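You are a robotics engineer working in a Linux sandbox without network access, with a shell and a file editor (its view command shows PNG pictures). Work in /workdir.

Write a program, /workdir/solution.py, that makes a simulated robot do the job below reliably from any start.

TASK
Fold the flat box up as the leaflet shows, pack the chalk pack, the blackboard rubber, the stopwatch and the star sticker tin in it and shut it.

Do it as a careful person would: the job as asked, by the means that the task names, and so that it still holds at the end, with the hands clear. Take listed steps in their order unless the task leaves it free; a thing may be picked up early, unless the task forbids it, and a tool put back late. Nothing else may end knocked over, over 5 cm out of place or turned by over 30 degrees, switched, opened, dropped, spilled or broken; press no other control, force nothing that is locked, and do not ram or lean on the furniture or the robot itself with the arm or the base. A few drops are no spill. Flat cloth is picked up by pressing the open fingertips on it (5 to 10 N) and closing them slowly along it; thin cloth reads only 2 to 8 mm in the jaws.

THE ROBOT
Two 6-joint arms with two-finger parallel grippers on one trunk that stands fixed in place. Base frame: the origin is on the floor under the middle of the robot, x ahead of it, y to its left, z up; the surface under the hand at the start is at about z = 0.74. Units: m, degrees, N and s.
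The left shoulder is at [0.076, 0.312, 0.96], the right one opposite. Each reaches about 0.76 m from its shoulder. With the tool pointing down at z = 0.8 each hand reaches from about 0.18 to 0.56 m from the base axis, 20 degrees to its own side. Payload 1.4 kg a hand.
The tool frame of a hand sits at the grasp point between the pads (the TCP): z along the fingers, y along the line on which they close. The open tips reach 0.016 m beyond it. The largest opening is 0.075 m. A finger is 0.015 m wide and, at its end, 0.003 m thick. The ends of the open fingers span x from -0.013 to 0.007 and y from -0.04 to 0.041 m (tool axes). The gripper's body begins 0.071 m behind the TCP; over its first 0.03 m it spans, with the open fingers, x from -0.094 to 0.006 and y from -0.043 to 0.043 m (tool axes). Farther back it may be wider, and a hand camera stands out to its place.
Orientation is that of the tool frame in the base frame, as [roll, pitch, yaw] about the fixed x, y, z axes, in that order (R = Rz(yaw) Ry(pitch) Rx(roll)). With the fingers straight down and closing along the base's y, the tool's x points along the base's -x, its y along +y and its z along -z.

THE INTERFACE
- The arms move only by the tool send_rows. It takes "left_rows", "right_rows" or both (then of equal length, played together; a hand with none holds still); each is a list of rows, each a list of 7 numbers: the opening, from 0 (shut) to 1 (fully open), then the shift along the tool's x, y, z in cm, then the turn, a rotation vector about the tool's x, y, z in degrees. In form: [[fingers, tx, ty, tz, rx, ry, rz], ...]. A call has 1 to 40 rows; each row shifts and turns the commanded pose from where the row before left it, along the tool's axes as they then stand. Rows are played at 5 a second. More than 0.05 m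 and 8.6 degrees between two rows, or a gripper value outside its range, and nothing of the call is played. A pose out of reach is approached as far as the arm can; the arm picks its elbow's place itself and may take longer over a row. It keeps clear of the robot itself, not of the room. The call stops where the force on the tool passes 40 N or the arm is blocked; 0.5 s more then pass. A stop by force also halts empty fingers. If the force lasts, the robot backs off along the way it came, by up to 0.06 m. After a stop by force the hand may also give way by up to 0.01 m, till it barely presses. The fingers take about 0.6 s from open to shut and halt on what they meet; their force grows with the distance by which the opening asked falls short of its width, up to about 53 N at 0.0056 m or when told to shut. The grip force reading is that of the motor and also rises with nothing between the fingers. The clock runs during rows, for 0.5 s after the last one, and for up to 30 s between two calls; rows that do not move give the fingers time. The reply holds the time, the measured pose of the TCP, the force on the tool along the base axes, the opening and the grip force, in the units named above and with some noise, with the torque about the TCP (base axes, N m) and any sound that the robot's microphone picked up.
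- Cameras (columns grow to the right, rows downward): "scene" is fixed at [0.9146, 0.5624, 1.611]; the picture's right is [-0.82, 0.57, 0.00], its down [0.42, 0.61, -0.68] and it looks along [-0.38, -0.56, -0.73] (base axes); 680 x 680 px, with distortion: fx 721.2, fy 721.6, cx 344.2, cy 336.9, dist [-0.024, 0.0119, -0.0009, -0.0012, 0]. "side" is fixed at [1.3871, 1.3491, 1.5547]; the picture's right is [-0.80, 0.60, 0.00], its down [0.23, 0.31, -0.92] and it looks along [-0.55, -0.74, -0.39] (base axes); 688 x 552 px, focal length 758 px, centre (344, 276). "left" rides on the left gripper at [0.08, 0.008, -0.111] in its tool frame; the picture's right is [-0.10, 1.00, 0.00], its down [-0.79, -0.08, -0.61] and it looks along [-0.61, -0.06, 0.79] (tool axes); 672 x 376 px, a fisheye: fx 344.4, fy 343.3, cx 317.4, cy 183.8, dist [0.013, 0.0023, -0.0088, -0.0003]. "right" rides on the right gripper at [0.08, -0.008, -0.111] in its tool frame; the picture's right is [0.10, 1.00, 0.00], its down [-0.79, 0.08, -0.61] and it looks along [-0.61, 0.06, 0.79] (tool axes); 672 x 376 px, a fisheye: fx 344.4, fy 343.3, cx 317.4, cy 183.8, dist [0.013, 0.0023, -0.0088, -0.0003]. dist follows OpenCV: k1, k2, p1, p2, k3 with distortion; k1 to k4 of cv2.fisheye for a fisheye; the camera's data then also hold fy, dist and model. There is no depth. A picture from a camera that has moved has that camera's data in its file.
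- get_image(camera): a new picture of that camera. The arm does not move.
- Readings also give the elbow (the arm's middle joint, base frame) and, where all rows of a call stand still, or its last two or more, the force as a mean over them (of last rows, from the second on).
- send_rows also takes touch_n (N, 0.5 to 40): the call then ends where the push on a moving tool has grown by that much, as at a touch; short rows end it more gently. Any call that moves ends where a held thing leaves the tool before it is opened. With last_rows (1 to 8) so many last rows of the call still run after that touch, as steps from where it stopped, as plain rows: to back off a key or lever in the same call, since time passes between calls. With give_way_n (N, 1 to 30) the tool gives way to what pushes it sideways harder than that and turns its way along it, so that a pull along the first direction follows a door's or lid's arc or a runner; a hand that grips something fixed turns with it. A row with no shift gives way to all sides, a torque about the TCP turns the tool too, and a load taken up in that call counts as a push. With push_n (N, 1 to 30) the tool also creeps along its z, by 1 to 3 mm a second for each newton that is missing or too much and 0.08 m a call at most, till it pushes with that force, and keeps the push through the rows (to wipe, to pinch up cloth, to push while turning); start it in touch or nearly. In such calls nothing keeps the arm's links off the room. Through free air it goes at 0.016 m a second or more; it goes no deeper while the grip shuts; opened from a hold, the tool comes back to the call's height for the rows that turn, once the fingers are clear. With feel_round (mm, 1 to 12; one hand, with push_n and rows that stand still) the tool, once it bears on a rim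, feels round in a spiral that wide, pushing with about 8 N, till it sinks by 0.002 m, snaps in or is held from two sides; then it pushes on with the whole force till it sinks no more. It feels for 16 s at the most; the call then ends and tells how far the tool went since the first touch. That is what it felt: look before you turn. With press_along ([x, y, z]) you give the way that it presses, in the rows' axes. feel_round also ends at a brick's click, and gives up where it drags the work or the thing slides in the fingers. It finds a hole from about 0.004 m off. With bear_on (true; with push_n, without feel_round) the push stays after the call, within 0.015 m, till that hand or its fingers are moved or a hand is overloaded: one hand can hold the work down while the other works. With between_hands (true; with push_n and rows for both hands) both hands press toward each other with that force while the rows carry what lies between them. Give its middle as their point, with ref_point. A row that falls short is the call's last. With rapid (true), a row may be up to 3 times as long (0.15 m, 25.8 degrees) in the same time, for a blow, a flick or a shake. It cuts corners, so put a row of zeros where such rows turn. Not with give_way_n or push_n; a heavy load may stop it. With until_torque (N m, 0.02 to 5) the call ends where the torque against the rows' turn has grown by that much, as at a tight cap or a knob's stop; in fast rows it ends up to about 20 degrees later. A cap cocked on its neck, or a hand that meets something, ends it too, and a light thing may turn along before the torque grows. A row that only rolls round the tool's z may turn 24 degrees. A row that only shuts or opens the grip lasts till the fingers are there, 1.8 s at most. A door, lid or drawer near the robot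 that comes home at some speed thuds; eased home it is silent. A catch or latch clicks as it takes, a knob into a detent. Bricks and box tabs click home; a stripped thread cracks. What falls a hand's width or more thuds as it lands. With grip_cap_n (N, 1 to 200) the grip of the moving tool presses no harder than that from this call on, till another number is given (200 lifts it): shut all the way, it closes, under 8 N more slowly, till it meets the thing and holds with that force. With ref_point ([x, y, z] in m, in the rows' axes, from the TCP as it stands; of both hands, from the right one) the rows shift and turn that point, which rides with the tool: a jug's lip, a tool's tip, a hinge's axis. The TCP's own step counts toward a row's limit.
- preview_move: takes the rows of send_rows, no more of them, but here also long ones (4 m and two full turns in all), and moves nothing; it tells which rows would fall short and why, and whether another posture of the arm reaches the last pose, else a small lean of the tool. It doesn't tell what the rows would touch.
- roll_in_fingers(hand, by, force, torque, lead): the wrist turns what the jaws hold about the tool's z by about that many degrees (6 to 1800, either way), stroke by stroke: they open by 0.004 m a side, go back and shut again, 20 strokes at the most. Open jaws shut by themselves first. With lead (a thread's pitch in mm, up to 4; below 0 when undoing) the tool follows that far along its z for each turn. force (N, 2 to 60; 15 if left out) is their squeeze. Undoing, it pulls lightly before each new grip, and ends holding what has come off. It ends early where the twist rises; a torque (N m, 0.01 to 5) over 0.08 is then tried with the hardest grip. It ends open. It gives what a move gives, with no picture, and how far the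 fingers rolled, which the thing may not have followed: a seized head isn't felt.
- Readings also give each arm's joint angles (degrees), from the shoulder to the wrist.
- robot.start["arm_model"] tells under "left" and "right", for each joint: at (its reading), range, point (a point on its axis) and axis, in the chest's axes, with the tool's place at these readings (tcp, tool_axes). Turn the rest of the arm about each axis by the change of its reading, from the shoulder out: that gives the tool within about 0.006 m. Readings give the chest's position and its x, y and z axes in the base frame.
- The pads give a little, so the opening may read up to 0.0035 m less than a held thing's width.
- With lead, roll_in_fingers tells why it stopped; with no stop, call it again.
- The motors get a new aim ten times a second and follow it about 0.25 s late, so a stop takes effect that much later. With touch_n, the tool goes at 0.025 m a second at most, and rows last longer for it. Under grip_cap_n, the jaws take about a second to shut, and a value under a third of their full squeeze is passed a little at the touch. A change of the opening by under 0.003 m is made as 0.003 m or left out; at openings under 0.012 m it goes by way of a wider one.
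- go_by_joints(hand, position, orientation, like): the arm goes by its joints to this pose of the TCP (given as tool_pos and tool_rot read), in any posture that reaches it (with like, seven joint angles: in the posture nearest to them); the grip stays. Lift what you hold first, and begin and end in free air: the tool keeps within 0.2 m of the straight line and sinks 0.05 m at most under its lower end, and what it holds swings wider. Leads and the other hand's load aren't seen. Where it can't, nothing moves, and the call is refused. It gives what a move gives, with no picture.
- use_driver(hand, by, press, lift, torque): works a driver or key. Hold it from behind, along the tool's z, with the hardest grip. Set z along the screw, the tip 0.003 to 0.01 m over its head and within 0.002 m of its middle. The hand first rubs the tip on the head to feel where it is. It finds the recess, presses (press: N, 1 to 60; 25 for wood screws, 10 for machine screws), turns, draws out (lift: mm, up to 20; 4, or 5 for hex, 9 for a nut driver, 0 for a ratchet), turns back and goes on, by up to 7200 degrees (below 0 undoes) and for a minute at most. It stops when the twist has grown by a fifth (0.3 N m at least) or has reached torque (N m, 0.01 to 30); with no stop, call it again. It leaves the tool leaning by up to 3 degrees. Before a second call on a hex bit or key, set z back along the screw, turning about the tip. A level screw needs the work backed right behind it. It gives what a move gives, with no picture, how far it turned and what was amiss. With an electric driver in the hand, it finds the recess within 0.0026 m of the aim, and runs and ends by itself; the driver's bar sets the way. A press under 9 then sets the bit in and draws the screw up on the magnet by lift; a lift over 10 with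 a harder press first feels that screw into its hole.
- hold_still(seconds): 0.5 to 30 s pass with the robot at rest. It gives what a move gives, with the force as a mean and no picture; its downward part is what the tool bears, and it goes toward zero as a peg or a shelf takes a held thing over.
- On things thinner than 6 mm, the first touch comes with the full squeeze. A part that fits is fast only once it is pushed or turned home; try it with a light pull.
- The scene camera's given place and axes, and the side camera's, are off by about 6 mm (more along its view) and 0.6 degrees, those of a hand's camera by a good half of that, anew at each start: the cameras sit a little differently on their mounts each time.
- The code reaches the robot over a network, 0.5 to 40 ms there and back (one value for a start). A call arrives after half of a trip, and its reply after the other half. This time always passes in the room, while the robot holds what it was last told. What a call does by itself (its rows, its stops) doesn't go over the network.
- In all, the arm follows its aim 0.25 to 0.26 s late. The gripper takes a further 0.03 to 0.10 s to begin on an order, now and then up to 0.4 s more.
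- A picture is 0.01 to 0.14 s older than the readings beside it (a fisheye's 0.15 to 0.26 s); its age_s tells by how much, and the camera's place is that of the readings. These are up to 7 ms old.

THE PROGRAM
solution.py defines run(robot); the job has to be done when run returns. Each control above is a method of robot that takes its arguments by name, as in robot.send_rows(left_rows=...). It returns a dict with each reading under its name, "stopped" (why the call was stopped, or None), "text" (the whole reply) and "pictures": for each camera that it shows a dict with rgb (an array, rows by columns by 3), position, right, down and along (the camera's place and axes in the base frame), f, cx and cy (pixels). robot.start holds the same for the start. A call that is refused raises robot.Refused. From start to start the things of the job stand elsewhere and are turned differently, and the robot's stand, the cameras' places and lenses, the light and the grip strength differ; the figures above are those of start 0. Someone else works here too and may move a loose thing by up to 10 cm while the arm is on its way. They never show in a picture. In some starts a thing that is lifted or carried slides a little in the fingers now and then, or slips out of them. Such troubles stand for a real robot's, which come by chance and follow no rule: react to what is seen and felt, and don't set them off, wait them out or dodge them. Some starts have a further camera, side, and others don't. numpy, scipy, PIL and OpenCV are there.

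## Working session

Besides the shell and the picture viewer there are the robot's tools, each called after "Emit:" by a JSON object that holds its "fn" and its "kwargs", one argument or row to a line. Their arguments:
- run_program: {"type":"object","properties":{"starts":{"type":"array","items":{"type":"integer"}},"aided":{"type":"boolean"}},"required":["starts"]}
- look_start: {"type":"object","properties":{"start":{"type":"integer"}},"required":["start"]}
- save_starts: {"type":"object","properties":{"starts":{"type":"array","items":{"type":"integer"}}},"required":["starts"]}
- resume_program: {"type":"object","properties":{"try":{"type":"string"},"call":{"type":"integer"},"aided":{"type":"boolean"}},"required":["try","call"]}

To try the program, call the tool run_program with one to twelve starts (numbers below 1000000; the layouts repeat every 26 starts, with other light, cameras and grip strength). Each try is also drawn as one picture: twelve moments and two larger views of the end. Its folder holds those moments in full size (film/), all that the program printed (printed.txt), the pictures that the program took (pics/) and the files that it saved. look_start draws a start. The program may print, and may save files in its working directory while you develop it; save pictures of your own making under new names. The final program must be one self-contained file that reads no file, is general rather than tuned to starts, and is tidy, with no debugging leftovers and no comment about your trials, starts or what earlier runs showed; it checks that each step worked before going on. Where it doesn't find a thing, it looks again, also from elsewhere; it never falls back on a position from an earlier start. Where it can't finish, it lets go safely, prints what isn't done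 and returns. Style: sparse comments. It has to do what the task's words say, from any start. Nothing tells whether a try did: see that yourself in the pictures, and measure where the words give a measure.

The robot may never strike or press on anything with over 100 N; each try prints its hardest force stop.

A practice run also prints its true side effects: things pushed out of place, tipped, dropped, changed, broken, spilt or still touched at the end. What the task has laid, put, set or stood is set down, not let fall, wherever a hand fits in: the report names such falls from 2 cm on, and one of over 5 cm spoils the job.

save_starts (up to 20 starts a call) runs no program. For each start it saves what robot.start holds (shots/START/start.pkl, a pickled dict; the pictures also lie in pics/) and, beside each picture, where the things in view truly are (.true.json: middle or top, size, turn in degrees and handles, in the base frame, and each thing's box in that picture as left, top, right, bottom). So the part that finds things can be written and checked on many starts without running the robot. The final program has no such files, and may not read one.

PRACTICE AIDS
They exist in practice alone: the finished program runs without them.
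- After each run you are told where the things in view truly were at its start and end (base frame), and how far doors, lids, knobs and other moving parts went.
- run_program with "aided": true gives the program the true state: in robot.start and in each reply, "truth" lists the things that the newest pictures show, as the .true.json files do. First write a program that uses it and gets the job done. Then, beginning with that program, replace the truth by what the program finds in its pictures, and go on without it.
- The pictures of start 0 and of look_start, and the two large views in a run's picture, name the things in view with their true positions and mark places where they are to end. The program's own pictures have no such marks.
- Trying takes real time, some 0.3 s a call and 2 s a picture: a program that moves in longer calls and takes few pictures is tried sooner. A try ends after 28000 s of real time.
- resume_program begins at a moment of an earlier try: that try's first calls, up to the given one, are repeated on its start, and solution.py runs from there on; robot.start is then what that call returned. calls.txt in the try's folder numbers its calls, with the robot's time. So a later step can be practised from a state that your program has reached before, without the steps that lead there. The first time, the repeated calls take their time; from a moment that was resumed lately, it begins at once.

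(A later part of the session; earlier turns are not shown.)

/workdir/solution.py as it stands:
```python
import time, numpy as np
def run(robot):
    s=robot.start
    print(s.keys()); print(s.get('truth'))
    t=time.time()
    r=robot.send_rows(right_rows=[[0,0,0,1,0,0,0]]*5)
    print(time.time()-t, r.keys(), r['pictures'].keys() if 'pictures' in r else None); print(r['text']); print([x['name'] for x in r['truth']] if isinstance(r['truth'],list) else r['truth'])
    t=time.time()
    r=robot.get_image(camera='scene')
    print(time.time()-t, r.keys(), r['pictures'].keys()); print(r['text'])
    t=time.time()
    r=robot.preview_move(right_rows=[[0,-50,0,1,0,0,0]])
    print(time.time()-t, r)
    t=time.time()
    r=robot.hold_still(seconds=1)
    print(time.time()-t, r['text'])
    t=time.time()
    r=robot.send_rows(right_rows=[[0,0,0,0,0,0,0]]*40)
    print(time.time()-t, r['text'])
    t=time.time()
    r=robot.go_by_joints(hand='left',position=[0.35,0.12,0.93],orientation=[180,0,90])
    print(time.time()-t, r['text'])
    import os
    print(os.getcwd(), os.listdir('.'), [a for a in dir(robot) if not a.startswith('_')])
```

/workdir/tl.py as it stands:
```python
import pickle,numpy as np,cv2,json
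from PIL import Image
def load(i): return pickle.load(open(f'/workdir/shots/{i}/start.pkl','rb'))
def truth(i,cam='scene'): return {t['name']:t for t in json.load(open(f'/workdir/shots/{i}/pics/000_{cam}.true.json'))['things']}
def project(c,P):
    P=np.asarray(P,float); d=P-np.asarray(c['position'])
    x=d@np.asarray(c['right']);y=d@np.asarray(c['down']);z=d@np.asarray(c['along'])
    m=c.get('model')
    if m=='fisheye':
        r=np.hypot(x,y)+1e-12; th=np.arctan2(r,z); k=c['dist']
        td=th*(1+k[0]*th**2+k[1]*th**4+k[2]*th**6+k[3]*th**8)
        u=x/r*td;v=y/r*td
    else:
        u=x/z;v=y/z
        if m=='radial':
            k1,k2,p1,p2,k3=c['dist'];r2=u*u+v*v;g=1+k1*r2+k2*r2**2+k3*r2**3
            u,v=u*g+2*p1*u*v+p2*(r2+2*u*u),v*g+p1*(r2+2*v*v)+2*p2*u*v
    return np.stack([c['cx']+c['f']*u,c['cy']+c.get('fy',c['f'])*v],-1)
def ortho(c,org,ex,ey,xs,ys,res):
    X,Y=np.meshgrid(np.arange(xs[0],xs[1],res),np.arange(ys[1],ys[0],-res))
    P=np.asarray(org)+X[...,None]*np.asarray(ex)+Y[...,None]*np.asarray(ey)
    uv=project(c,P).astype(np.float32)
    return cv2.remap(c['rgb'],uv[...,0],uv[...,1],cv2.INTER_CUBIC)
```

Emit:
{"fn": "run_program", "kwargs": {
  "starts": [0],
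  "aided": true
}}

```text
start 0: the program ran to its end; ended at 13 s after 6 calls; force stops 0; side effects: none; picture: runs/003_start0/film.png
truly, at the start (base frame, m): flat box middle [0.31, -0.117, 0.741], turned -134.0 degrees; chalk pack middle [0.546, 0.171, 0.754], turned 45.0 degrees; flat box inside top [0.311, -0.119, 0.743], turned -134.0 degrees; blackboard rubber middle [0.61, 0.103, 0.754], turned 38.0 degrees; stopwatch middle [0.63, 0.247, 0.753], turned 52.0 degrees; star sticker tin middle [0.692, 0.176, 0.753], turned 27.0 degrees; flat box back wall middle [0.389, -0.195, 0.741], turned to -0.0 degrees (shut 90.0, open 0.0); flat box front wall middle [0.23, -0.04, 0.741], turned to -0.0 degrees (shut 90.0, open 0.0); flat box right side middle [0.222, -0.208, 0.741], turned to 0.0 degrees (shut 90.0, open 0.0); flat box left side middle [0.398, -0.027, 0.741], turned to 0.0 degrees (shut 90.0, open 0.0); flat box wall top middle [0.21, -0.02, 0.741], turned to -0.0 degrees (shut 90.0, open 0.0); flat box right back ear middle [0.301, -0.285, 0.741], turned to 0.0 degrees (shut 90.0, open 0.0); flat box left back ear middle [0.477, -0.105, 0.741], turned to 0.0 degrees (shut 90.0, open 0.0); flat box right front ear middle [0.141, -0.129, 0.741], turned to -0.0 degrees (shut 90.0, open 0.0); flat box inner wall middle [0.191, -0.001, 0.741], turned to -0.0 degrees (shut 90.0, open 0.0); flat box left front ear middle [0.318, 0.051, 0.741], turned to -0.0 degrees (shut 90.0, open 0.0)
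truly, at the end (base frame, m): flat box middle [0.31, -0.117, 0.741], turned -134.0 degrees; chalk pack middle [0.546, 0.171, 0.754], turned 45.0 degrees; flat box inside top [0.311, -0.119, 0.743], turned -134.0 degrees; blackboard rubber middle [0.61, 0.103, 0.754], turned 38.0 degrees; stopwatch middle [0.63, 0.247, 0.753], turned 52.0 degrees; star sticker tin middle [0.692, 0.176, 0.753], turned 27.0 degrees; flat box back wall middle [0.389, -0.195, 0.741], turned to -0.0 degrees (shut 90.0, open 0.0); flat box front wall middle [0.23, -0.04, 0.741], turned to -0.0 degrees (shut 90.0, open 0.0); flat box left front ear middle [0.318, 0.051, 0.741], turned to -0.0 degrees (shut 90.0, open 0.0); flat box right side middle [0.222, -0.208, 0.741], turned to 0.0 degrees (shut 90.0, open 0.0); flat box left side middle [0.398, -0.027, 0.741], turned to 0.0 degrees (shut 90.0, open 0.0); flat box wall top middle [0.21, -0.02, 0.741], turned to -0.0 degrees (shut 90.0, open 0.0); flat box right back ear middle [0.301, -0.285, 0.741], turned to 0.0 degrees (shut 90.0, open 0.0); flat box left back ear middle [0.477, -0.105, 0.741], turned to 0.0 degrees (shut 90.0, open 0.0); flat box right front ear middle [0.141, -0.129, 0.741], turned to -0.0 degrees (shut 90.0, open 0.0); flat box inner wall middle [0.191, -0.001, 0.741], turned to -0.0 degrees (shut 90.0, open 0.0)
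truly, parts that move: flat box back wall turns from 90 (shut) to 0 (open) degrees: -0 at the start, -0 to -0 on the way, -0 at the end; flat box front wall turns from 90 (shut) to 0 (open) degrees: -0 at the start, -0 to -0 on the way, -0 at the end; flat box right side turns from 90 (shut) to 0 (open) degrees: 0 at the start, 0 to 0 on the way, 0 at the end; flat box left side turns from 90 (shut) to 0 (open) degrees: 0 at the start, 0 to 0 on the way, 0 at the end; flat box wall top turns from 90 (shut) to 0 (open) degrees: -0 at the start, -0 to -0 on the way, -0 at the end; flat box right back ear turns from 90 (shut) to 0 (open) degrees: 0 at the start, 0 to 0 on the way, 0 at the end; flat box left back ear turns from 90 (shut) to 0 (open) degrees: 0 at the start, 0 to 0 on the way, 0 at the end; flat box right front ear turns from 90 (shut) to 0 (open) degrees: -0 at the start, -0 to -0 on the way, -0 at the end
 'now': -0.0, 'shut_open': [90.0, 0.0]}], 'pictures': {}}
0.9795839786529541 time_s: 3.2
left_tool_pos: [0.2472, 0.4816, 0.9742]
left_tool_rot: [179.5, 0.1, -179.8]
left_ft_force: [1.6, -0.5, -0.6]
left_mean force: [-0.17, 0.02, -0.1]
left_torque: [0.02, 0.01, 0.01]
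left_grip_width: 0.075
left_gripper_force: 0.1
left_joint angles: [-38.0, 4.3, 0.0, 101.4, 73.8, 90.3, -37.8]
left_elbow: [0.092, 0.3249, 1.2229]
right_tool_pos: [0.3125, -0.1163, 0.9082]
right_tool_rot: [178.9, 0.8, -179.9]
right_ft_force: [0.6, 0.0, 2.2]
right_mean force: [0.34, 0.31, 1.8]
right_torque: [0.02, 0.02, -0.02]
right_grip_width: 0.0
right_gripper_force: 38.4
right_joint angles: [31.6, 17.5, 0.0, 100.7, 60.6, 89.5, 31.5]
right_elbow: [0.1453, -0.2479, 1.2119]
chest position: [-0.0, 0.0, 0.96]
chest axes: [[1.0, 0.0, 0.0], [0.0, 1.0, 0.0], [0.0, 0.0, 1.0]]
4.847976207733154 time_s: 11.7
left_tool_pos: [0.2472, 0.4816, 0.9742]
left_tool_rot: [179.5, 0.1, -179.8]
left_ft_force: [0.1, 0.1, -0.2]
left_mean force: [0.05, -0.12, 0.0]
left_torque: [-0.01, -0.01, -0.02]
left_grip_width: 0.075
left_gripper_force: 0.1
left_joint angles: [-38.0, 4.3, 0.0, 101.4, 73.8, 90.3, -37.8]
left_elbow: [0.092, 0.3249, 1.2229]
right_tool_pos: [0.3123, -0.1167, 0.9076]
right_tool_rot: [179.0, 0.7, -179.9]
right_ft_force: [0.9, 0.3, 1.6]
right_mean force: [0.1, 0.0, 1.55]
right_torque: [0.01, 0.05, 0.0]
right_grip_width: 0.0
right_gripper_force: 38.9
right_joint angles: [31.6, 17.5, 0.0, 100.8, 60.6, 89.5, 31.5]
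right_elbow: [0.1453, -0.2479, 1.2119]
right joints allow a turn about the tool's z of: [80.0, -160.0]
chest position: [-0.0, 0.0, 0.96]
chest axes: [[1.0, 0.0, 0.0], [0.0, 1.0, 0.0], [0.0, 0.0, 1.0]]
1.5016744136810303 time_s: 13.3
left_tool_pos: [0.3494, 0.1218, 0.9306]
left_tool_rot: [179.8, 0.4, 90.9]
left_ft_force: [0.1, 0.3, -1.0]
left_torque: [-0.05, 0.0, 0.08]
left_grip_width: 0.075
left_gripper_force: 0.0
left_joint angles: [37.3, 20.8, 0.0, 91.0, 67.8, 89.8, -51.8]
left_elbow: [0.151, 0.2309, 1.2069]
right_tool_pos: [0.3121, -0.1167, 0.9075]
right_tool_rot: [179.0, 0.7, -179.9]
right_ft_force: [-0.6, -0.1, 1.0]
right_torque: [-0.01, -0.02, 0.01]
right_grip_width: 0.0
right_gripper_force: 38.4
right_joint angles: [31.6, 17.5, 0.0, 100.8, 60.6, 89.5, 31.5]
right_elbow: [0.1453, -0.2479, 1.2119]
chest position: [-0.0, 0.0, 0.96]
chest axes: [[1.0, -0.0001, 0.0], [0.0001, 1.0, 0.0], [0.0, 0.0, 1.0]]
/workdir/runs/003_start0 ['.link', 'solution.py', 'printed.txt', 'pics'] ['Refused', 'start']
```

```bash
cd /workdir; ls -R runs/003_start0 | head -40; cat runs/003_start0/calls.txt; cut -c1-420 runs/003_start0/printed.txt | grep -v '^left_\|^right_\|^chest' | head -30
```

```text
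runs/003_start0:
calls.txt
film
film.png
pics
printed.txt
solution.py

runs/003_start0/film:
00_0s.png
01_0s.png
02_2s.png
03_2s.png
04_2s.png
05_2s.png
06_12s.png
07_12s.png
08_12s.png
09_12s.png
10_13s.png
11_13s.png

runs/003_start0/pics:
000_left.json
000_left.png
000_right.json
000_right.png
000_scene.json
000_scene.png
000_side.json
000_side.png
002_scene.json
002_scene.png
1 1.6 s send_rows
2 1.6 s get_image
3 1.6 s preview_move
4 3.2 s hold_still
5 11.7 s send_rows
6 13.3 s go_by_joints
dict_keys(['stopped', 'text', 'time_s', 'left_tool_pos', 'left_tool_rot', 'left_ft_force', 'left_torque', 'left_grip_width', 'left_gripper_force', 'left_joint angles', 'left_elbow', 'right_tool_pos', 'right_tool_rot', 'right_ft_force', 'right_torque', 'right_grip_width', 'right_gripper_force', 'right_joint angles', 'right_elbow', 'chest position', 'chest axes', 'truth', 'pictures', 'arm_model'])
[{'name': 'flat box', 'centre': [0.31, -0.117, 0.741], 'size': [0.203, 0.173, 0.003], 'yaw': -134.0, 'tilt': 0, 'foot_top_z': [0.74, 0.743]}, {'name': 'chalk pack', 'centre': [0.546, 0.171, 0.754], 'size': [0.088, 0.048, 0.02], 'yaw': 45.0, 'tilt': 0, 'foot_top_z': [0.744, 0.764]}, {'name': 'flat box inside', 'top': [0.311, -0.119, 0.743], 'size': [0.176, 0.136], 'yaw': -134.0}, {'name': 'blackboard rubber', 'centre'
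1.1159107685089111 dict_keys(['stopped', 'text', 'time_s', 'left_tool_pos', 'left_tool_rot', 'left_ft_force', 'left_torque', 'left_grip_width', 'left_gripper_force', 'left_joint angles', 'left_elbow', 'right_tool_pos', 'right_tool_rot', 'right_ft_force', 'right_torque', 'right_grip_width', 'right_gripper_force', 'right_joint angles', 'right_elbow', "right joints allow a turn about the tool's z of", 'chest position', 
time_s: 1.6
right joints allow a turn about the tool's z of: [80.0, -160.0]
['flat box', 'chalk pack', 'flat box inside', 'blackboard rubber', 'stopwatch', 'star sticker tin', 'flat box back wall', 'flat box front wall', 'flat box right side', 'flat box left side', 'flat box wall top', 'flat box right back ear', 'flat box left back ear', 'flat box inner wall', 'flat box right front ear', 'flat box left front ear']
0.8848037719726562 dict_keys(['stopped', 'text', 'taken', 'truth', 'pictures']) dict_keys(['scene'])
taken
0.1378316879272461 {'stopped': None, 'text': 'right hand would fall short: row 1 (row 1: joint 4 at its end (1 is at the shoulder); short by 0.33 m and 0.0 degrees; no clear posture reaches the last pose from here)', 'right hand would fall short': 'row 1 (row 1: joint 4 at its end (1 is at the shoulder); short by 0.33 m and 0.0 degrees; no clear posture reaches the last pose from here)', 'truth': [{'name': 'flat box'
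0.9795839786529541 time_s: 3.2
4.847976207733154 time_s: 11.7
right joints allow a turn about the tool's z of: [80.0, -160.0]
1.5016744136810303 time_s: 13.3
/workdir/runs/003_start0 ['.link', 'solution.py', 'printed.txt', 'pics'] ['Refused', 'start']
```

View /workdir/runs/003_start0/film.png

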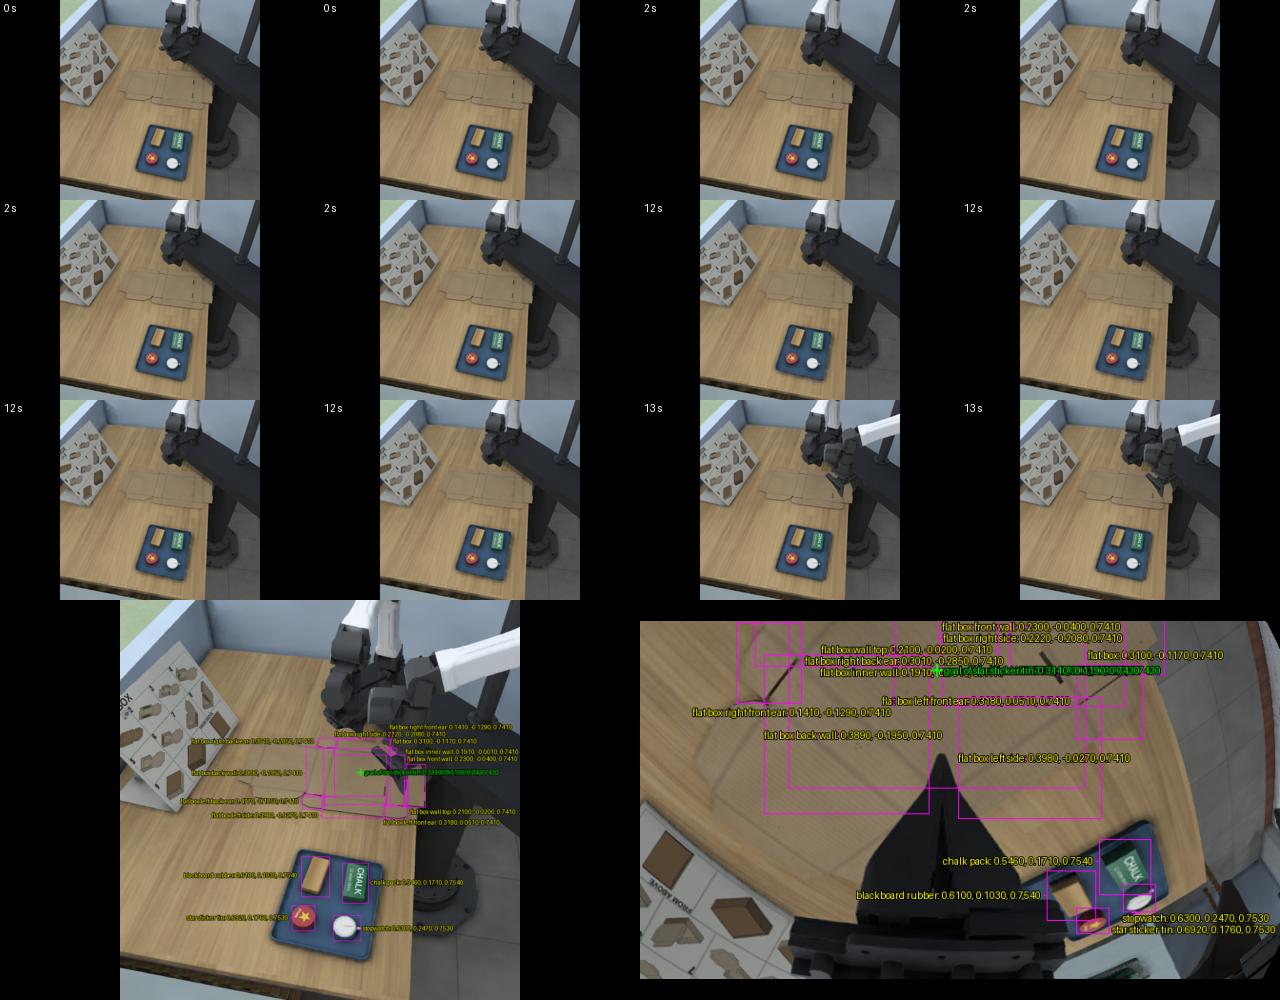

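```bash
cd /workdir; cat > lib0.py <<'EOF'
import time, pickle
import numpy as np, cv2
from scipy.spatial.transform import Rotation as Rot
Z=np.array([0,0,1.])
def rpy(a): return Rot.from_euler('xyz',a,degrees=True).as_matrix()
def torpy(R): return Rot.from_matrix(R).as_euler('xyz',degrees=True)
def rv(v): return Rot.from_rotvec(v).as_matrix()
def logr(R): return Rot.from_matrix(R).as_rotvec()
def unit(v): v=np.asarray(v,float); return v/np.linalg.norm(v)
def frame(z,x):
    z=unit(z); x=unit(np.asarray(x,float)-z*np.dot(x,z)); return np.column_stack([x,np.cross(z,x),z])
class Arm:
    def __init__(s,bot,name):
        s.bot=bot;s.name=name;s.sync();s.grip=min(1,bot.last[name+'_grip_width']/0.075)
    def sync(s): s.p,s.R=s.pos,s.rot
    @property
    def pos(s): return np.array(s.bot.last[s.name+'_tool_pos'])
    @property
    def rot(s): return rpy(s.bot.last[s.name+'_tool_rot'])
    @property
    def q(s): return np.array(s.bot.last[s.name+'_joint angles'])
    @property
    def force(s): return np.array(s.bot.last.get(s.name+'_mean force',s.bot.last[s.name+'_ft_force']))
    @property
    def width(s): return s.bot.last[s.name+'_grip_width']
    def line(s,p=None,R=None,g=None,step=0.02,turn=7,n=1,start=None):
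        p0,R0,g0=start or (s.p,s.R,s.grip)
        p=p0 if p is None else np.asarray(p,float);R=R0 if R is None else R;g=g0 if g is None else g
        w=logr(R0.T@R)
        n=max(n,int(np.ceil(np.linalg.norm(p-p0)/step)),int(np.ceil(np.degrees(np.linalg.norm(w))/turn)))
        return [(p0+(p-p0)*k/n,R0@rv(w*k/n),g0+(g-g0)*k/n) for k in range(1,n+1)]
    def rows(s,path):
        out=[]
        for p,R,g in path:
            out.append([float(np.clip(g,0,1)),*(100*s.R.T@(p-s.p)).tolist(),*np.degrees(logr(s.R.T@R)).tolist()])
            s.p,s.R,s.grip=np.array(p),R,g
        return out
    def play(s,path,**kw): return s.bot.play({s.name:path},**kw)
    def to(s,p=None,R=None,g=None,step=0.02,turn=7,n=1,**kw): return s.play(s.line(p,R,g,step,turn,n),**kw)
    def jump(s,p,R,**kw):
        r=s.bot.call('go_by_joints',hand=s.name,position=list(map(float,p)),orientation=list(map(float,torpy(R))),**kw)
        s.p,s.R=np.array(p,float),R
        return r
class Bot:
    def __init__(s,robot):
        s.robot=robot;s.last=robot.start;s.n=0;s.log=[]
        s.L=Arm(s,'left');s.R=Arm(s,'right');s.arms={'left':s.L,'right':s.R}
    def call(s,f,**kw):
        r=getattr(s.robot,f)(**kw);s.n+=1
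        if 'time_s' in r and 'left_tool_pos' in r: s.last=r
        if r.get('stopped'): print('  stopped',s.n,r['stopped'])
        return r
    def pic(s,cam):
        r=s.call('get_image',camera=cam);s.truth={t['name']:t for t in r.get('truth',[])}
        p=r['pictures'][cam]
        s.log.append(dict(n=s.n,cam=cam,pic=p,truth=s.truth,read={k:v for k,v in s.last.items() if k not in('pictures','truth','text')}))
        return p
    def play(s,paths,**kw):
        n=max(len(p) for p in paths.values())
        paths={k:p+[p[-1]]*(n-len(p)) for k,p in paths.items()}
        for i in range(0,n,40):
            r=s.call('send_rows',**{k+'_rows':s.arms[k].rows(p[i:i+40]) for k,p in paths.items()},**kw)
            if r['stopped']:
                for k in paths: s.arms[k].sync()
                break
        return r
    def show(s,tag=''):
        for a in (s.L,s.R):
            print(tag,s.n,a.name[0],'p',a.pos,'err',np.round(1000*(a.pos-a.p),1),np.round(np.degrees(logr(a.rot@a.R.T)),1),'F',a.force,'w',a.width)
    def dump(s): pickle.dump(s.log,open('log.pkl','wb'))
EOF
cat > e1.py <<'EOF'
def run(robot):
    b=Bot(robot);L,R=b.L,b.R
    try:
        # right gripper photographed by the left camera
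        R.jump([0.40,-0.02,1.0],frame([0,0,-1],[-1,0,0]))
        b.show()
        for k,(pos,ori) in enumerate([([0.36,0.22,1.04],frame([0,-1,-0.5],[0,0,1])),([0.36,0.20,1.0],frame([0,-1,0.2],[0,0,1]))]):
            try: L.jump(pos,ori)
            except robot.Refused as e: print(e)
            b.show()
        for yaw in (0,50,90,-60,-100):
            try: R.jump([0.40,-0.02,1.0],rv(Z*np.radians(yaw))@frame([0,0,-1],[-1,0,0]))
            except robot.Refused as e: print(e);continue
            R.to(g=1,n=3);b.pic('left');b.pic('right')
            R.to(g=0,n=4);b.pic('left');b.pic('right');b.show()
        for i in range(6):
            R.to(R.p+[0,0,-0.002]);b.show('d')
    finally: b.dump()
EOF
cat lib0.py e1.py > solution.py
```

```text
(no output)
```

Emit:
{"fn": "run_program", "kwargs": {
  "starts": [10],
  "aided": true
}}

```text
start 10: the program crashed; ended at 0 s after 1 calls; force stops 0; side effects: none; picture: runs/004_start10/film.png
truly, at the start (base frame, m): flat box middle [0.467, -0.224, 0.741], turned -127.0 degrees; chalk pack middle [0.533, 0.155, 0.754], turned -134.0 degrees; flat box inside top [0.469, -0.225, 0.743], turned -127.0 degrees; blackboard rubber middle [0.468, 0.222, 0.754], turned -141.0 degrees; stopwatch middle [0.45, 0.077, 0.753], turned -127.0 degrees; star sticker tin middle [0.387, 0.148, 0.753], turned -152.0 degrees; flat box front wall middle [0.379, -0.156, 0.741], turned to -0.0 degrees (shut 90.0, open 0.0); flat box wall top middle [0.356, -0.139, 0.741], turned to -0.0 degrees (shut 90.0, open 0.0); flat box inner wall middle [0.335, -0.123, 0.741], turned to -0.0 degrees (shut 90.0, open 0.0); flat box right front ear middle [0.301, -0.256, 0.741], turned to -0.0 degrees (shut 90.0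, open 0.0); flat box left front ear middle [0.454, -0.055, 0.741], turned to -0.0 degrees (shut 90.0, open 0.0); flat box right side middle [0.391, -0.324, 0.741], turned to 0.0 degrees (shut 90.0, open 0.0); flat box left side middle [0.544, -0.123, 0.741], turned to 0.0 degrees (shut 90.0, open 0.0); flat box back wall middle [0.556, -0.291, 0.741], turned to -0.0 degrees (shut 90.0, open 0.0); flat box right back ear middle [0.479, -0.391, 0.741], turned to 0.0 degrees (shut 90.0, open 0.0); flat box left back ear middle [0.632, -0.19, 0.741], turned to 0.0 degrees (shut 90.0, open 0.0)
truly, at the end (base frame, m): flat box middle [0.467, -0.224, 0.741], turned -127.0 degrees; chalk pack middle [0.533, 0.155, 0.754], turned -134.0 degrees; flat box inside top [0.469, -0.225, 0.743], turned -127.0 degrees; blackboard rubber middle [0.468, 0.222, 0.754], turned -141.0 degrees; stopwatch middle [0.45, 0.077, 0.753], turned -127.0 degrees; star sticker tin middle [0.387, 0.148, 0.753], turned -152.0 degrees; flat box front wall middle [0.379, -0.156, 0.741], turned to -0.0 degrees (shut 90.0, open 0.0); flat box wall top middle [0.356, -0.139, 0.741], turned to -0.0 degrees (shut 90.0, open 0.0); flat box inner wall middle [0.335, -0.123, 0.741], turned to -0.0 degrees (shut 90.0, open 0.0); flat box right front ear middle [0.301, -0.256, 0.741], turned to -0.0 degrees (shut 90.0, open 0.0); flat box left front ear middle [0.454, -0.055, 0.741], turned to -0.0 degrees (shut 90.0, open 0.0); flat box right side middle [0.391, -0.324, 0.741], turned to 0.0 degrees (shut 90.0, open 0.0); flat box left side middle [0.544, -0.123, 0.741], turned to 0.0 degrees (shut 90.0, open 0.0); flat box back wall middle [0.556, -0.291, 0.741], turned to -0.0 degrees (shut 90.0, open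 0.0); flat box right back ear middle [0.479, -0.391, 0.741], turned to 0.0 degrees (shut 90.0, open 0.0); flat box left back ear middle [0.632, -0.19, 0.741], turned to 0.0 degrees (shut 90.0, open 0.0)
truly, parts that move: flat box front wall turns from 90 (shut) to 0 (open) degrees: -0 at the start, -0 to -0 on the way, -0 at the end; flat box wall top turns from 90 (shut) to 0 (open) degrees: -0 at the start, -0 to -0 on the way, -0 at the end; flat box inner wall turns from 90 (shut) to 0 (open) degrees: -0 at the start, -0 to -0 on the way, -0 at the end; flat box right front ear turns from 90 (shut) to 0 (open) degrees: -0 at the start, -0 to -0 on the way, -0 at the end; flat box left front ear turns from 90 (shut) to 0 (open) degrees: -0 at the start, -0 to -0 on the way, -0 at the end; flat box right side turns from 90 (shut) to 0 (open) degrees: 0 at the start, 0 to 0 on the way, 0 at the end; flat box left side turns from 90 (shut) to 0 (open) degrees: 0 at the start, 0 to 0 on the way, 0 at the end; flat box back wall turns from 90 (shut) to 0 (open) degrees: -0 at the start, -0 to -0 on the way, -0 at the end
Traceback (most recent call last):
  File "solution.py", line 75, in run
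    R.jump([0.40,-0.02,1.0],frame([0,0,-1],[-1,0,0]))
    ~~~~~~^^^^^^^^^^^^^^^^^^^^^^^^^^^^^^^^^^^^^^^^^^^
  File "solution.py", line 41, in jump
    r=s.bot.call('go_by_joints',hand=s.name,position=list(map(float,p)),orientation=list(map(float,torpy(R))),**kw)
  File "solution.py", line 49, in call
    r=getattr(s.robot,f)(**kw);s.n+=1
Refused: it found no way there; nothing moved
```

```bash
cd /workdir; cat > kin0.py <<'EOF'
JOINTS=[0,1,3,4,5,6]
def skew(a): return np.array([[0,-a[2],a[1]],[a[2],0,-a[0]],[-a[1],a[0],0]])
class Kin:
    def __init__(s,start,name):
        m=start['arm_model'][name];c=np.array(start['chest position'])
        s.q0=np.radians(m['at'])[JOINTS];s.lim=np.radians(m['range'])[JOINTS]
        s.pt=np.array(m['point'])[JOINTS]+c;s.ax=np.array([unit(m['axis'][j]) for j in JOINTS])
        s.tcp=np.array(m['tcp'])+c;s.R0=frame(m['tool_axes'][2],m['tool_axes'][0])
        s.K=[skew(a) for a in s.ax];s.K2=[k@k for k in s.K]
    def chain(s,q):
        R=np.eye(3);t=np.zeros(3);P=np.zeros((6,3));A=np.zeros((6,3))
        for j in range(6):
            P[j]=R@s.pt[j]+t;A[j]=R@s.ax[j];d=q[j]-s.q0[j]
            Rj=np.eye(3)+np.sin(d)*s.K[j]+(1-np.cos(d))*s.K2[j]
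            t=t+R@(s.pt[j]-Rj@s.pt[j]);R=R@Rj
        return R@s.tcp+t,R@s.R0,P,A
    def jac(s,q):
        p,R,P,A=s.chain(q);return np.vstack([np.cross(A,p-P).T,A.T])
    def ik(s,p,R,q=None):
        if q is None:
            d=p-R@[0.044,0,0.17]-s.pt[0];q=np.radians([0,25,90,50,90,0]);q[0]=np.arctan2(d[1],d[0])*s.ax[0][2]
            _,Rq,_,A=s.chain(q);w=logr(R@Rq.T);q[5]=np.clip(w@A[5],-1.8,1.8)
        q=np.array(q,float)
        for _ in range(40):
            pc,Rc,P,A=s.chain(q);e=np.r_[p-pc,0.2*logr(R@Rc.T)]
            if e@e<1e-8: break
            J=np.vstack([np.cross(A,pc-P).T,0.2*A.T]);dq=np.linalg.solve(J.T@J+1e-4*np.eye(6),J.T@e)
            q+=dq*min(1,0.4/np.abs(dq).max())
        margin=np.degrees(np.minimum(q-s.lim[:,0],s.lim[:,1]-q).min())
        return q,(margin if e@e<1e-6 else -99)
EOF
cat lib0.py kin0.py > dev.py; python3 -c "
from dev import *
from tl import *
s=load(0)
for name in ['left','right']:
    k=Kin(s,name)
    p,R,P,A=k.chain(np.radians([0,0,90,0,90,0]));print(np.round(p,4),np.round(R,3),np.round(P,4),np.round(A,3),sep='\n')
    for i in [1,2,6,18]:
        t=load(i);p,R,_,_=k.chain(np.radians(t[name+'_joint angles'])[JOINTS]);print(p-t[name+'_tool_pos'],np.degrees(logr(R@rpy(t[name+'_tool_rot']).T)))
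k=Kin(s,'right')
for z in [0.76,0.85,0.95,1.0,1.05]:
  for tilt in [-45,-30,0,30,45,70,90]:
    out=[]
    for x in np.arange(0.15,0.9,0.05):
        t=np.radians(tilt)
        q,m=k.ik(np.array([x,-0.3,z]),frame([np.sin(t),0,-np.cos(t)],[-np.cos(t),0,-np.sin(t)]))
        out.append('%3d'%m if m>0 else '  .')
    print(z,'%3d'%tilt,' '.join(out))
print('       ',' '.join('%3d'%(100*x) for x in np.arange(0.15,0.9,0.05)+.001))
"
```

```text
[0.5653 0.3    1.24  ]
[[-0. -0.  1.]
 [-0.  1.  0.]
 [-1. -0. -0.]]
[[0.06   0.3    0.9191]
 [0.08   0.3    0.96  ]
 [0.08   0.3    1.224 ]
 [0.325  0.3    1.2839]
 [0.399  0.3    1.3235]
 [0.4343 0.3    1.284 ]]
[[ 0.  0. -1.]
 [-0.  1.  0.]
 [-0.  1.  0.]
 [-0.  1.  0.]
 [ 0.  0.  1.]
 [-1. -0.  0.]]
[-7.00330108e-06 -1.38438007e-04  1.39242390e-04] [-0.0234812   0.02119892  0.00417796]
[ 7.37642449e-05  1.09692071e-04 -1.84210548e-04] [0.00351564 0.07785443 0.00235544]
[-2.79363723e-04 -7.52271886e-05  6.27457863e-05] [0.02036087 0.012627   0.0049317 ]
[ 2.90751532e-04 -1.50835876e-05 -2.05866199e-05] [ 0.03716057  0.02919652 -0.09348949]
[ 0.5653 -0.3     1.24  ]
[[-0.  0.  1.]
 [ 0.  1. -0.]
 [-1.  0. -0.]]
[[ 0.06   -0.3     0.9191]
 [ 0.08   -0.2999  0.96  ]
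 [ 0.08   -0.3     1.224 ]
 [ 0.325  -0.3     1.284 ]
 [ 0.399  -0.3     1.3234]
 [ 0.4343 -0.3     1.2839]]
[[ 0.  0.  1.]
 [ 0.  1.  0.]
 [ 0.  1.  0.]
 [ 0.  1. -0.]
 [-0.  0. -1.]
 [ 1. -0. -0.]]
[-9.50026474e-05  1.98484418e-04  3.73680398e-05] [ 0.01208047 -0.01214894 -0.00617424]
[-4.65827619e-05 -6.79815049e-05 -1.21979946e-04] [-0.03997152 -0.01428789 -0.00650916]
[-2.48006166e-04 -2.38654331e-04  5.58795294e-05] [ 0.03017143  0.01041044 -0.00707239]
[-5.08771399e-05  3.48751218e-04  1.48423994e-04] [ 0.12192614 -0.04297841 -0.00570549]
0.76 -45  38  29  20  10   .   .   .   .   .   .   .   .   .   .   .
0.76 -30  33  44  36  27  18   6   .   .   .   .   .   .   .   .   .
0.76   0   8  19  31  43  56  51  43  32  10   .   .   .   .   .   .
0.76  30   .   .   1  12  24  36  49  63  72  62  49   .   .   .   .
0.76  45   .   .   .   .  10  22  34  47  61  69  60  48   .   .   .
0.76  70   .   .   .   .   .   .   .   6  17  26  36  46  43  19   .
0.76  90   .   .   .   .   .   .   .   .   .   .   2  13  25  22   .
0.85 -45  20  14   7   .   .   .   .   .   .   .   .   .   .   .   .
0.85 -30  28  24  19  13   5   .   .   .   .   .   .   .   .   .   .
0.85   0  20  29  39  42  39  34  27  17   .   .   .   .   .   .   .
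0.85  30   8   9  14  22  32  43  55  69  63  55  38   .   .   .   .
0.85  45   .   1   2   8  17  27  38  51  64  79  70  48   .   .   .
0.85  70   .   .   .   .   .   5  17  28  35  41  49  57  56  30   .
0.85  90   .   .   .   .   .   .   .   .   .   2  12  21  32  39   .
0.95 -45   .   .   .   .   .   .   .   .   .   .   .   .   .   .   .
0.95 -30   2   1   .   .   .   .   .   .   .   .   .   .   .   .   .
0.95   0  10  16  18  19  17  13   6   .   .   .   .   .   .   .   .
0.95  30  16  28  35  41  49  51  51  48  43  33   .   .   .   .   .
0.95  45   4  17  25  28  34  42  52  63  70  65  57  11   .   .   .
0.95  70   .   .   .   6   9  16  25  36  47  60  67  74  58   .   .
0.95  90   .   .   .   .   .   0   9  12  16  22  28  35  44  52   .
1.0 -45   .   .   .   .   .   .   .   .   .   .   .   .   .   .   .
1.0 -30   .   .   .   .   .   .   .   .   .   .   .   .   .   .   .
1.0   0   .   4   7   7   6   1   .   .   .   .   .   .   .   .   .
1.0  30   9  19  28  34  38  40  39  37  31  14   .   .   .   .   .
1.0  45  13  23  35  40  45  52  61  61  59  54  44   .   .   .   .
1.0  70   .   .   6  18  20  25  33  43  54  66  77  74  50   .   .
1.0  90   .   .   .   0   0   7  15  26  30  33  38  44  52  50   .
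1.05 -45   .   .   .   .   .   .   .   .   .   .   .   .   .   .   .
1.05 -30   .   .   .   .   .   .   .   .   .   .   .   .   .   .   .
1.05   0   .   .   .   .   .   .   .   .   .   .   .   .   .   .   .
1.05  30   2  11  18  24  27  28  28  24  15   .   .   .   .   .   .
1.05  45   9  20  30  38  44  48  50  50  47  41   .   .   .   .   .
1.05  70   .   .  14  27  32  36  43  51  62  74  83  64  34   .   .
1.05  90   .   .   .   9  11  16  23  32  43  45  48  53  61  42   .
         15  20  25  30  35  40  45  50  55  60  65  70  75  80  85
```

```bash
cd /workdir; cat > e1.py <<'EOF'
def run(robot):
    b=Bot(robot);L,R=b.L,b.R
    try:
        R.jump([0.36,-0.10,0.93],frame([0,0,-1],[-1,0,0]))
        b.show()
        kl=Kin(robot.start,'left')
        for pos,ori in [([0.38,0.06,0.93],frame([0.2,-1,-1.0],[0,0.3,-1])),([0.40,0.10,0.97],frame([0.3,-1,-1.2],[0,0.3,1])),([0.40,0.07,0.93],frame([0.3,-1,-1.4],[0,1,1])),([0.40,0.05,0.90],frame([0.1,-0.3,-1.4],[-0.3,1,0]))]:
            print(kl.ik(np.array(pos),ori))
        L.jump(pos,ori);b.show()
        for yaw in (0,45,90,-45,-90,-135):
            try: R.jump([0.40,-0.13,0.86],rv(Z*np.radians(yaw))@frame([0,0,-1],[-1,0,0]))
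            except robot.Refused as e: print(e);continue
            R.to(g=1,n=3);b.pic('left');b.pic('right')
            R.to(g=0,n=4);b.pic('left');b.pic('right');b.show()
        for i in range(6):
            R.to(R.p+[0,0,-0.002]);b.show('d')
    finally: b.dump()
EOF
cat lib0.py kin0.py e1.py > solution.py
```

```text
(no output)
```

Emit:
{"fn": "run_program", "kwargs": {
  "starts": [10]
}}

```text
start 10: the program crashed; ended at 1 s after 2 calls; force stops 0; side effects: none; picture: runs/005_start10/film.png
truly, at the start (base frame, m): flat box middle [0.467, -0.224, 0.741], turned -127.0 degrees; chalk pack middle [0.533, 0.155, 0.754], turned -134.0 degrees; flat box inside top [0.469, -0.225, 0.743], turned -127.0 degrees; blackboard rubber middle [0.468, 0.222, 0.754], turned -141.0 degrees; stopwatch middle [0.45, 0.077, 0.753], turned -127.0 degrees; star sticker tin middle [0.387, 0.148, 0.753], turned -152.0 degrees; flat box front wall middle [0.379, -0.156, 0.741], turned to -0.0 degrees (shut 90.0, open 0.0); flat box wall top middle [0.356, -0.139, 0.741], turned to -0.0 degrees (shut 90.0, open 0.0); flat box inner wall middle [0.335, -0.123, 0.741], turned to -0.0 degrees (shut 90.0, open 0.0); flat box right front ear middle [0.301, -0.256, 0.741], turned to -0.0 degrees (shut 90.0, open 0.0); flat box left front ear middle [0.454, -0.055, 0.741], turned to -0.0 degrees (shut 90.0, open 0.0); flat box right side middle [0.391, -0.324, 0.741], turned to 0.0 degrees (shut 90.0, open 0.0); flat box left side middle [0.544, -0.123, 0.741], turned to 0.0 degrees (shut 90.0, open 0.0); flat box back wall middle [0.556, -0.291, 0.741], turned to -0.0 degrees (shut 90.0, open 0.0); flat box right back ear middle [0.479, -0.391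, 0.741], turned to 0.0 degrees (shut 90.0, open 0.0); flat box left back ear middle [0.632, -0.19, 0.741], turned to 0.0 degrees (shut 90.0, open 0.0)
truly, at the end (base frame, m): flat box middle [0.467, -0.224, 0.741], turned -127.0 degrees; chalk pack middle [0.533, 0.155, 0.754], turned -134.0 degrees; flat box inside top [0.469, -0.225, 0.743], turned -127.0 degrees; blackboard rubber middle [0.468, 0.222, 0.754], turned -141.0 degrees; stopwatch middle [0.45, 0.077, 0.753], turned -127.0 degrees; star sticker tin middle [0.387, 0.148, 0.753], turned -152.0 degrees; flat box inner wall middle [0.335, -0.123, 0.741], turned to -0.0 degrees (shut 90.0, open 0.0); flat box wall top middle [0.356, -0.139, 0.741], turned to -0.0 degrees (shut 90.0, open 0.0); flat box front wall middle [0.379, -0.156, 0.741], turned to -0.0 degrees (shut 90.0, open 0.0); flat box left front ear middle [0.454, -0.055, 0.741], turned to -0.0 degrees (shut 90.0, open 0.0); flat box right front ear middle [0.301, -0.256, 0.741], turned to -0.0 degrees (shut 90.0, open 0.0); flat box left side middle [0.544, -0.123, 0.741], turned to 0.0 degrees (shut 90.0, open 0.0); flat box right side middle [0.391, -0.324, 0.741], turned to 0.0 degrees (shut 90.0, open 0.0); desk things tray middle [0.462, 0.155, 0.746], turned -137.0 degrees; flat box back wall middle [0.556, -0.291, 0.741], turned to -0.0 degrees (shut 90.0, open 0.0); flat box left back ear middle [0.632, -0.19, 0.741], turned to 0.0 degrees (shut 90.0, open 0.0)
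truly, parts that move: flat box front wall turns from 90 (shut) to 0 (open) degrees: -0 at the start, -0 to -0 on the way, -0 at the end; flat box wall top turns from 90 (shut) to 0 (open) degrees: -0 at the start, -0 to -0 on the way, -0 at the end; flat box inner wall turns from 90 (shut) to 0 (open) degrees: -0 at the start, -0 to -0 on the way, -0 at the end; flat box right front ear turns from 90 (shut) to 0 (open) degrees: -0 at the start, -0 to -0 on the way, -0 at the end; flat box left front ear turns from 90 (shut) to 0 (open) degrees: -0 at the start, -0 to -0 on the way, -0 at the end; flat box right side turns from 90 (shut) to 0 (open) degrees: 0 at the start, 0 to 0 on the way, 0 at the end; flat box left side turns from 90 (shut) to 0 (open) degrees: 0 at the start, 0 to 0 on the way, 0 at the end; flat box back wall turns from 90 (shut) to 0 (open) degrees: -0 at the start, -0 to -0 on the way, -0 at the end
 1 l p [0.3317 0.5181 0.9541] err [-0.2  0.2  0. ] [0.1 0.  0.1] F [ 0.7 -0.4  0.8] w 0.075
 1 r p [ 0.3552 -0.1039  0.9319] err [-4.8 -3.9  1.9] [-0.   0.8 -0. ] F [-3.5 -2.9 -1. ] w 0.075
(array([ 0.4748035 ,  0.14695051,  1.99139505,  0.4376633 ,  0.97781116,
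       -0.78541492]), np.float64(54.02445254959666))
(array([0.22488167, 0.05050612, 2.12015557, 0.56526286, 0.96329154,
       2.40959828]), np.float64(-20.059811512866265))
(array([ 0.52610814,  0.11303035,  2.02428401,  0.50613433,  1.14952244,
       -1.68103022]), np.float64(21.684063313376843))
(array([ 0.64502141,  0.57325694,  1.38656875,  0.99789948,  1.44531111,
       -0.62340412]), np.float64(30.82457160592932))
Traceback (most recent call last):
  File "solution.py", line 109, in run
    L.jump(pos,ori);b.show()
    ~~~~~~^^^^^^^^^
  File "solution.py", line 41, in jump
    r=s.bot.call('go_by_joints',hand=s.name,position=list(map(float,p)),orientation=list(map(float,torpy(R))),**kw)
  File "solution.py", line 49, in call
    r=getattr(s.robot,f)(**kw);s.n+=1
Refused: it found no way there; nothing moved
```

```bash
cd /workdir; cat >> lib0.py <<'EOF'
def hand(az,tilt=0,roll=0):
    """tool z leans by tilt toward azimuth az; with roll 0 the camera side (tool +x) is below/behind"""
    a,t=np.radians(az),np.radians(tilt);d=np.array([np.cos(a),np.sin(a),0])
    return frame(d*np.sin(t)-Z*np.cos(t),-d*np.cos(t)-Z*np.sin(t))@rv(Z*np.radians(roll))
def boxframe(truth):
    t=truth['flat box'];a=np.radians(t['yaw']);o=np.array(t['centre']);o[2]=0.74
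    if 'flat box back wall' in truth and 'flat box front wall' in truth:
        d=np.array(truth['flat box back wall']['pivot'])-truth['flat box front wall']['pivot'];a=np.arctan2(d[1],d[0])-np.pi/2
    return o,rv(Z*a)
EOF
cat > e1.py <<'EOF'
def run(robot):
    b=Bot(robot);L,R=b.L,b.R
    K={n:Kin(robot.start,n) for n in b.arms}
    o,B=boxframe({t['name']:t for t in robot.start['truth']})
    def go(A,p,Rr):
        q,m=K[A.name].ik(np.array(p),Rr)
        if m<3: return False
        try: A.jump(p,Rr);return True
        except robot.Refused as e: print('refused',A.name,p);return False
    rng=np.random.default_rng(1)
    try:
        go(R,[0.38,-0.14,0.88],hand(0))
        for d in (0.05,0.08,0.11,0.14):
            if go(L,[0.38,d,0.88],hand(-90,25)): break
        b.show()
        for yaw in (0,45,90,-45,-90,-135):
            if not go(R,[0.38,-0.14,0.88],hand(yaw)): continue
            R.to(g=1,n=3);b.pic('left')
            R.to(g=0,n=4);b.pic('left');b.show()
        for i in range(6):
            R.to(R.p+[0,0,-0.002]);b.show('d')
        go(L,[0.3,0.45,0.93],hand(0));L.to(g=0,n=4)
        for A in (R,L):
            n=0
            while n<14:
                p=o+B@[rng.uniform(-.12,.12),rng.uniform(-.14,.1),0];p[2]=rng.uniform(0.77,0.88)
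                sh=K[A.name].pt[0];az=np.degrees(np.arctan2(p[1]-sh[1],p[0]-sh[0]))
                if go(A,p,hand(az+rng.uniform(-60,60),rng.uniform(-15,30),rng.uniform(-60,60))):
                    b.call('hold_still',seconds=0.5);b.pic(A.name);n+=1
                    print(A.name,np.round(1000*(A.pos-A.p),1),np.round(np.degrees(logr(A.rot@A.R.T)),1),A.force)
            b.pic('scene')
            go(A,[0.3,-0.45 if A is R else 0.45,0.93],hand(0))
    finally: b.dump()
EOF
cat lib0.py kin0.py e1.py > solution.py
```

```text
(no output)
```

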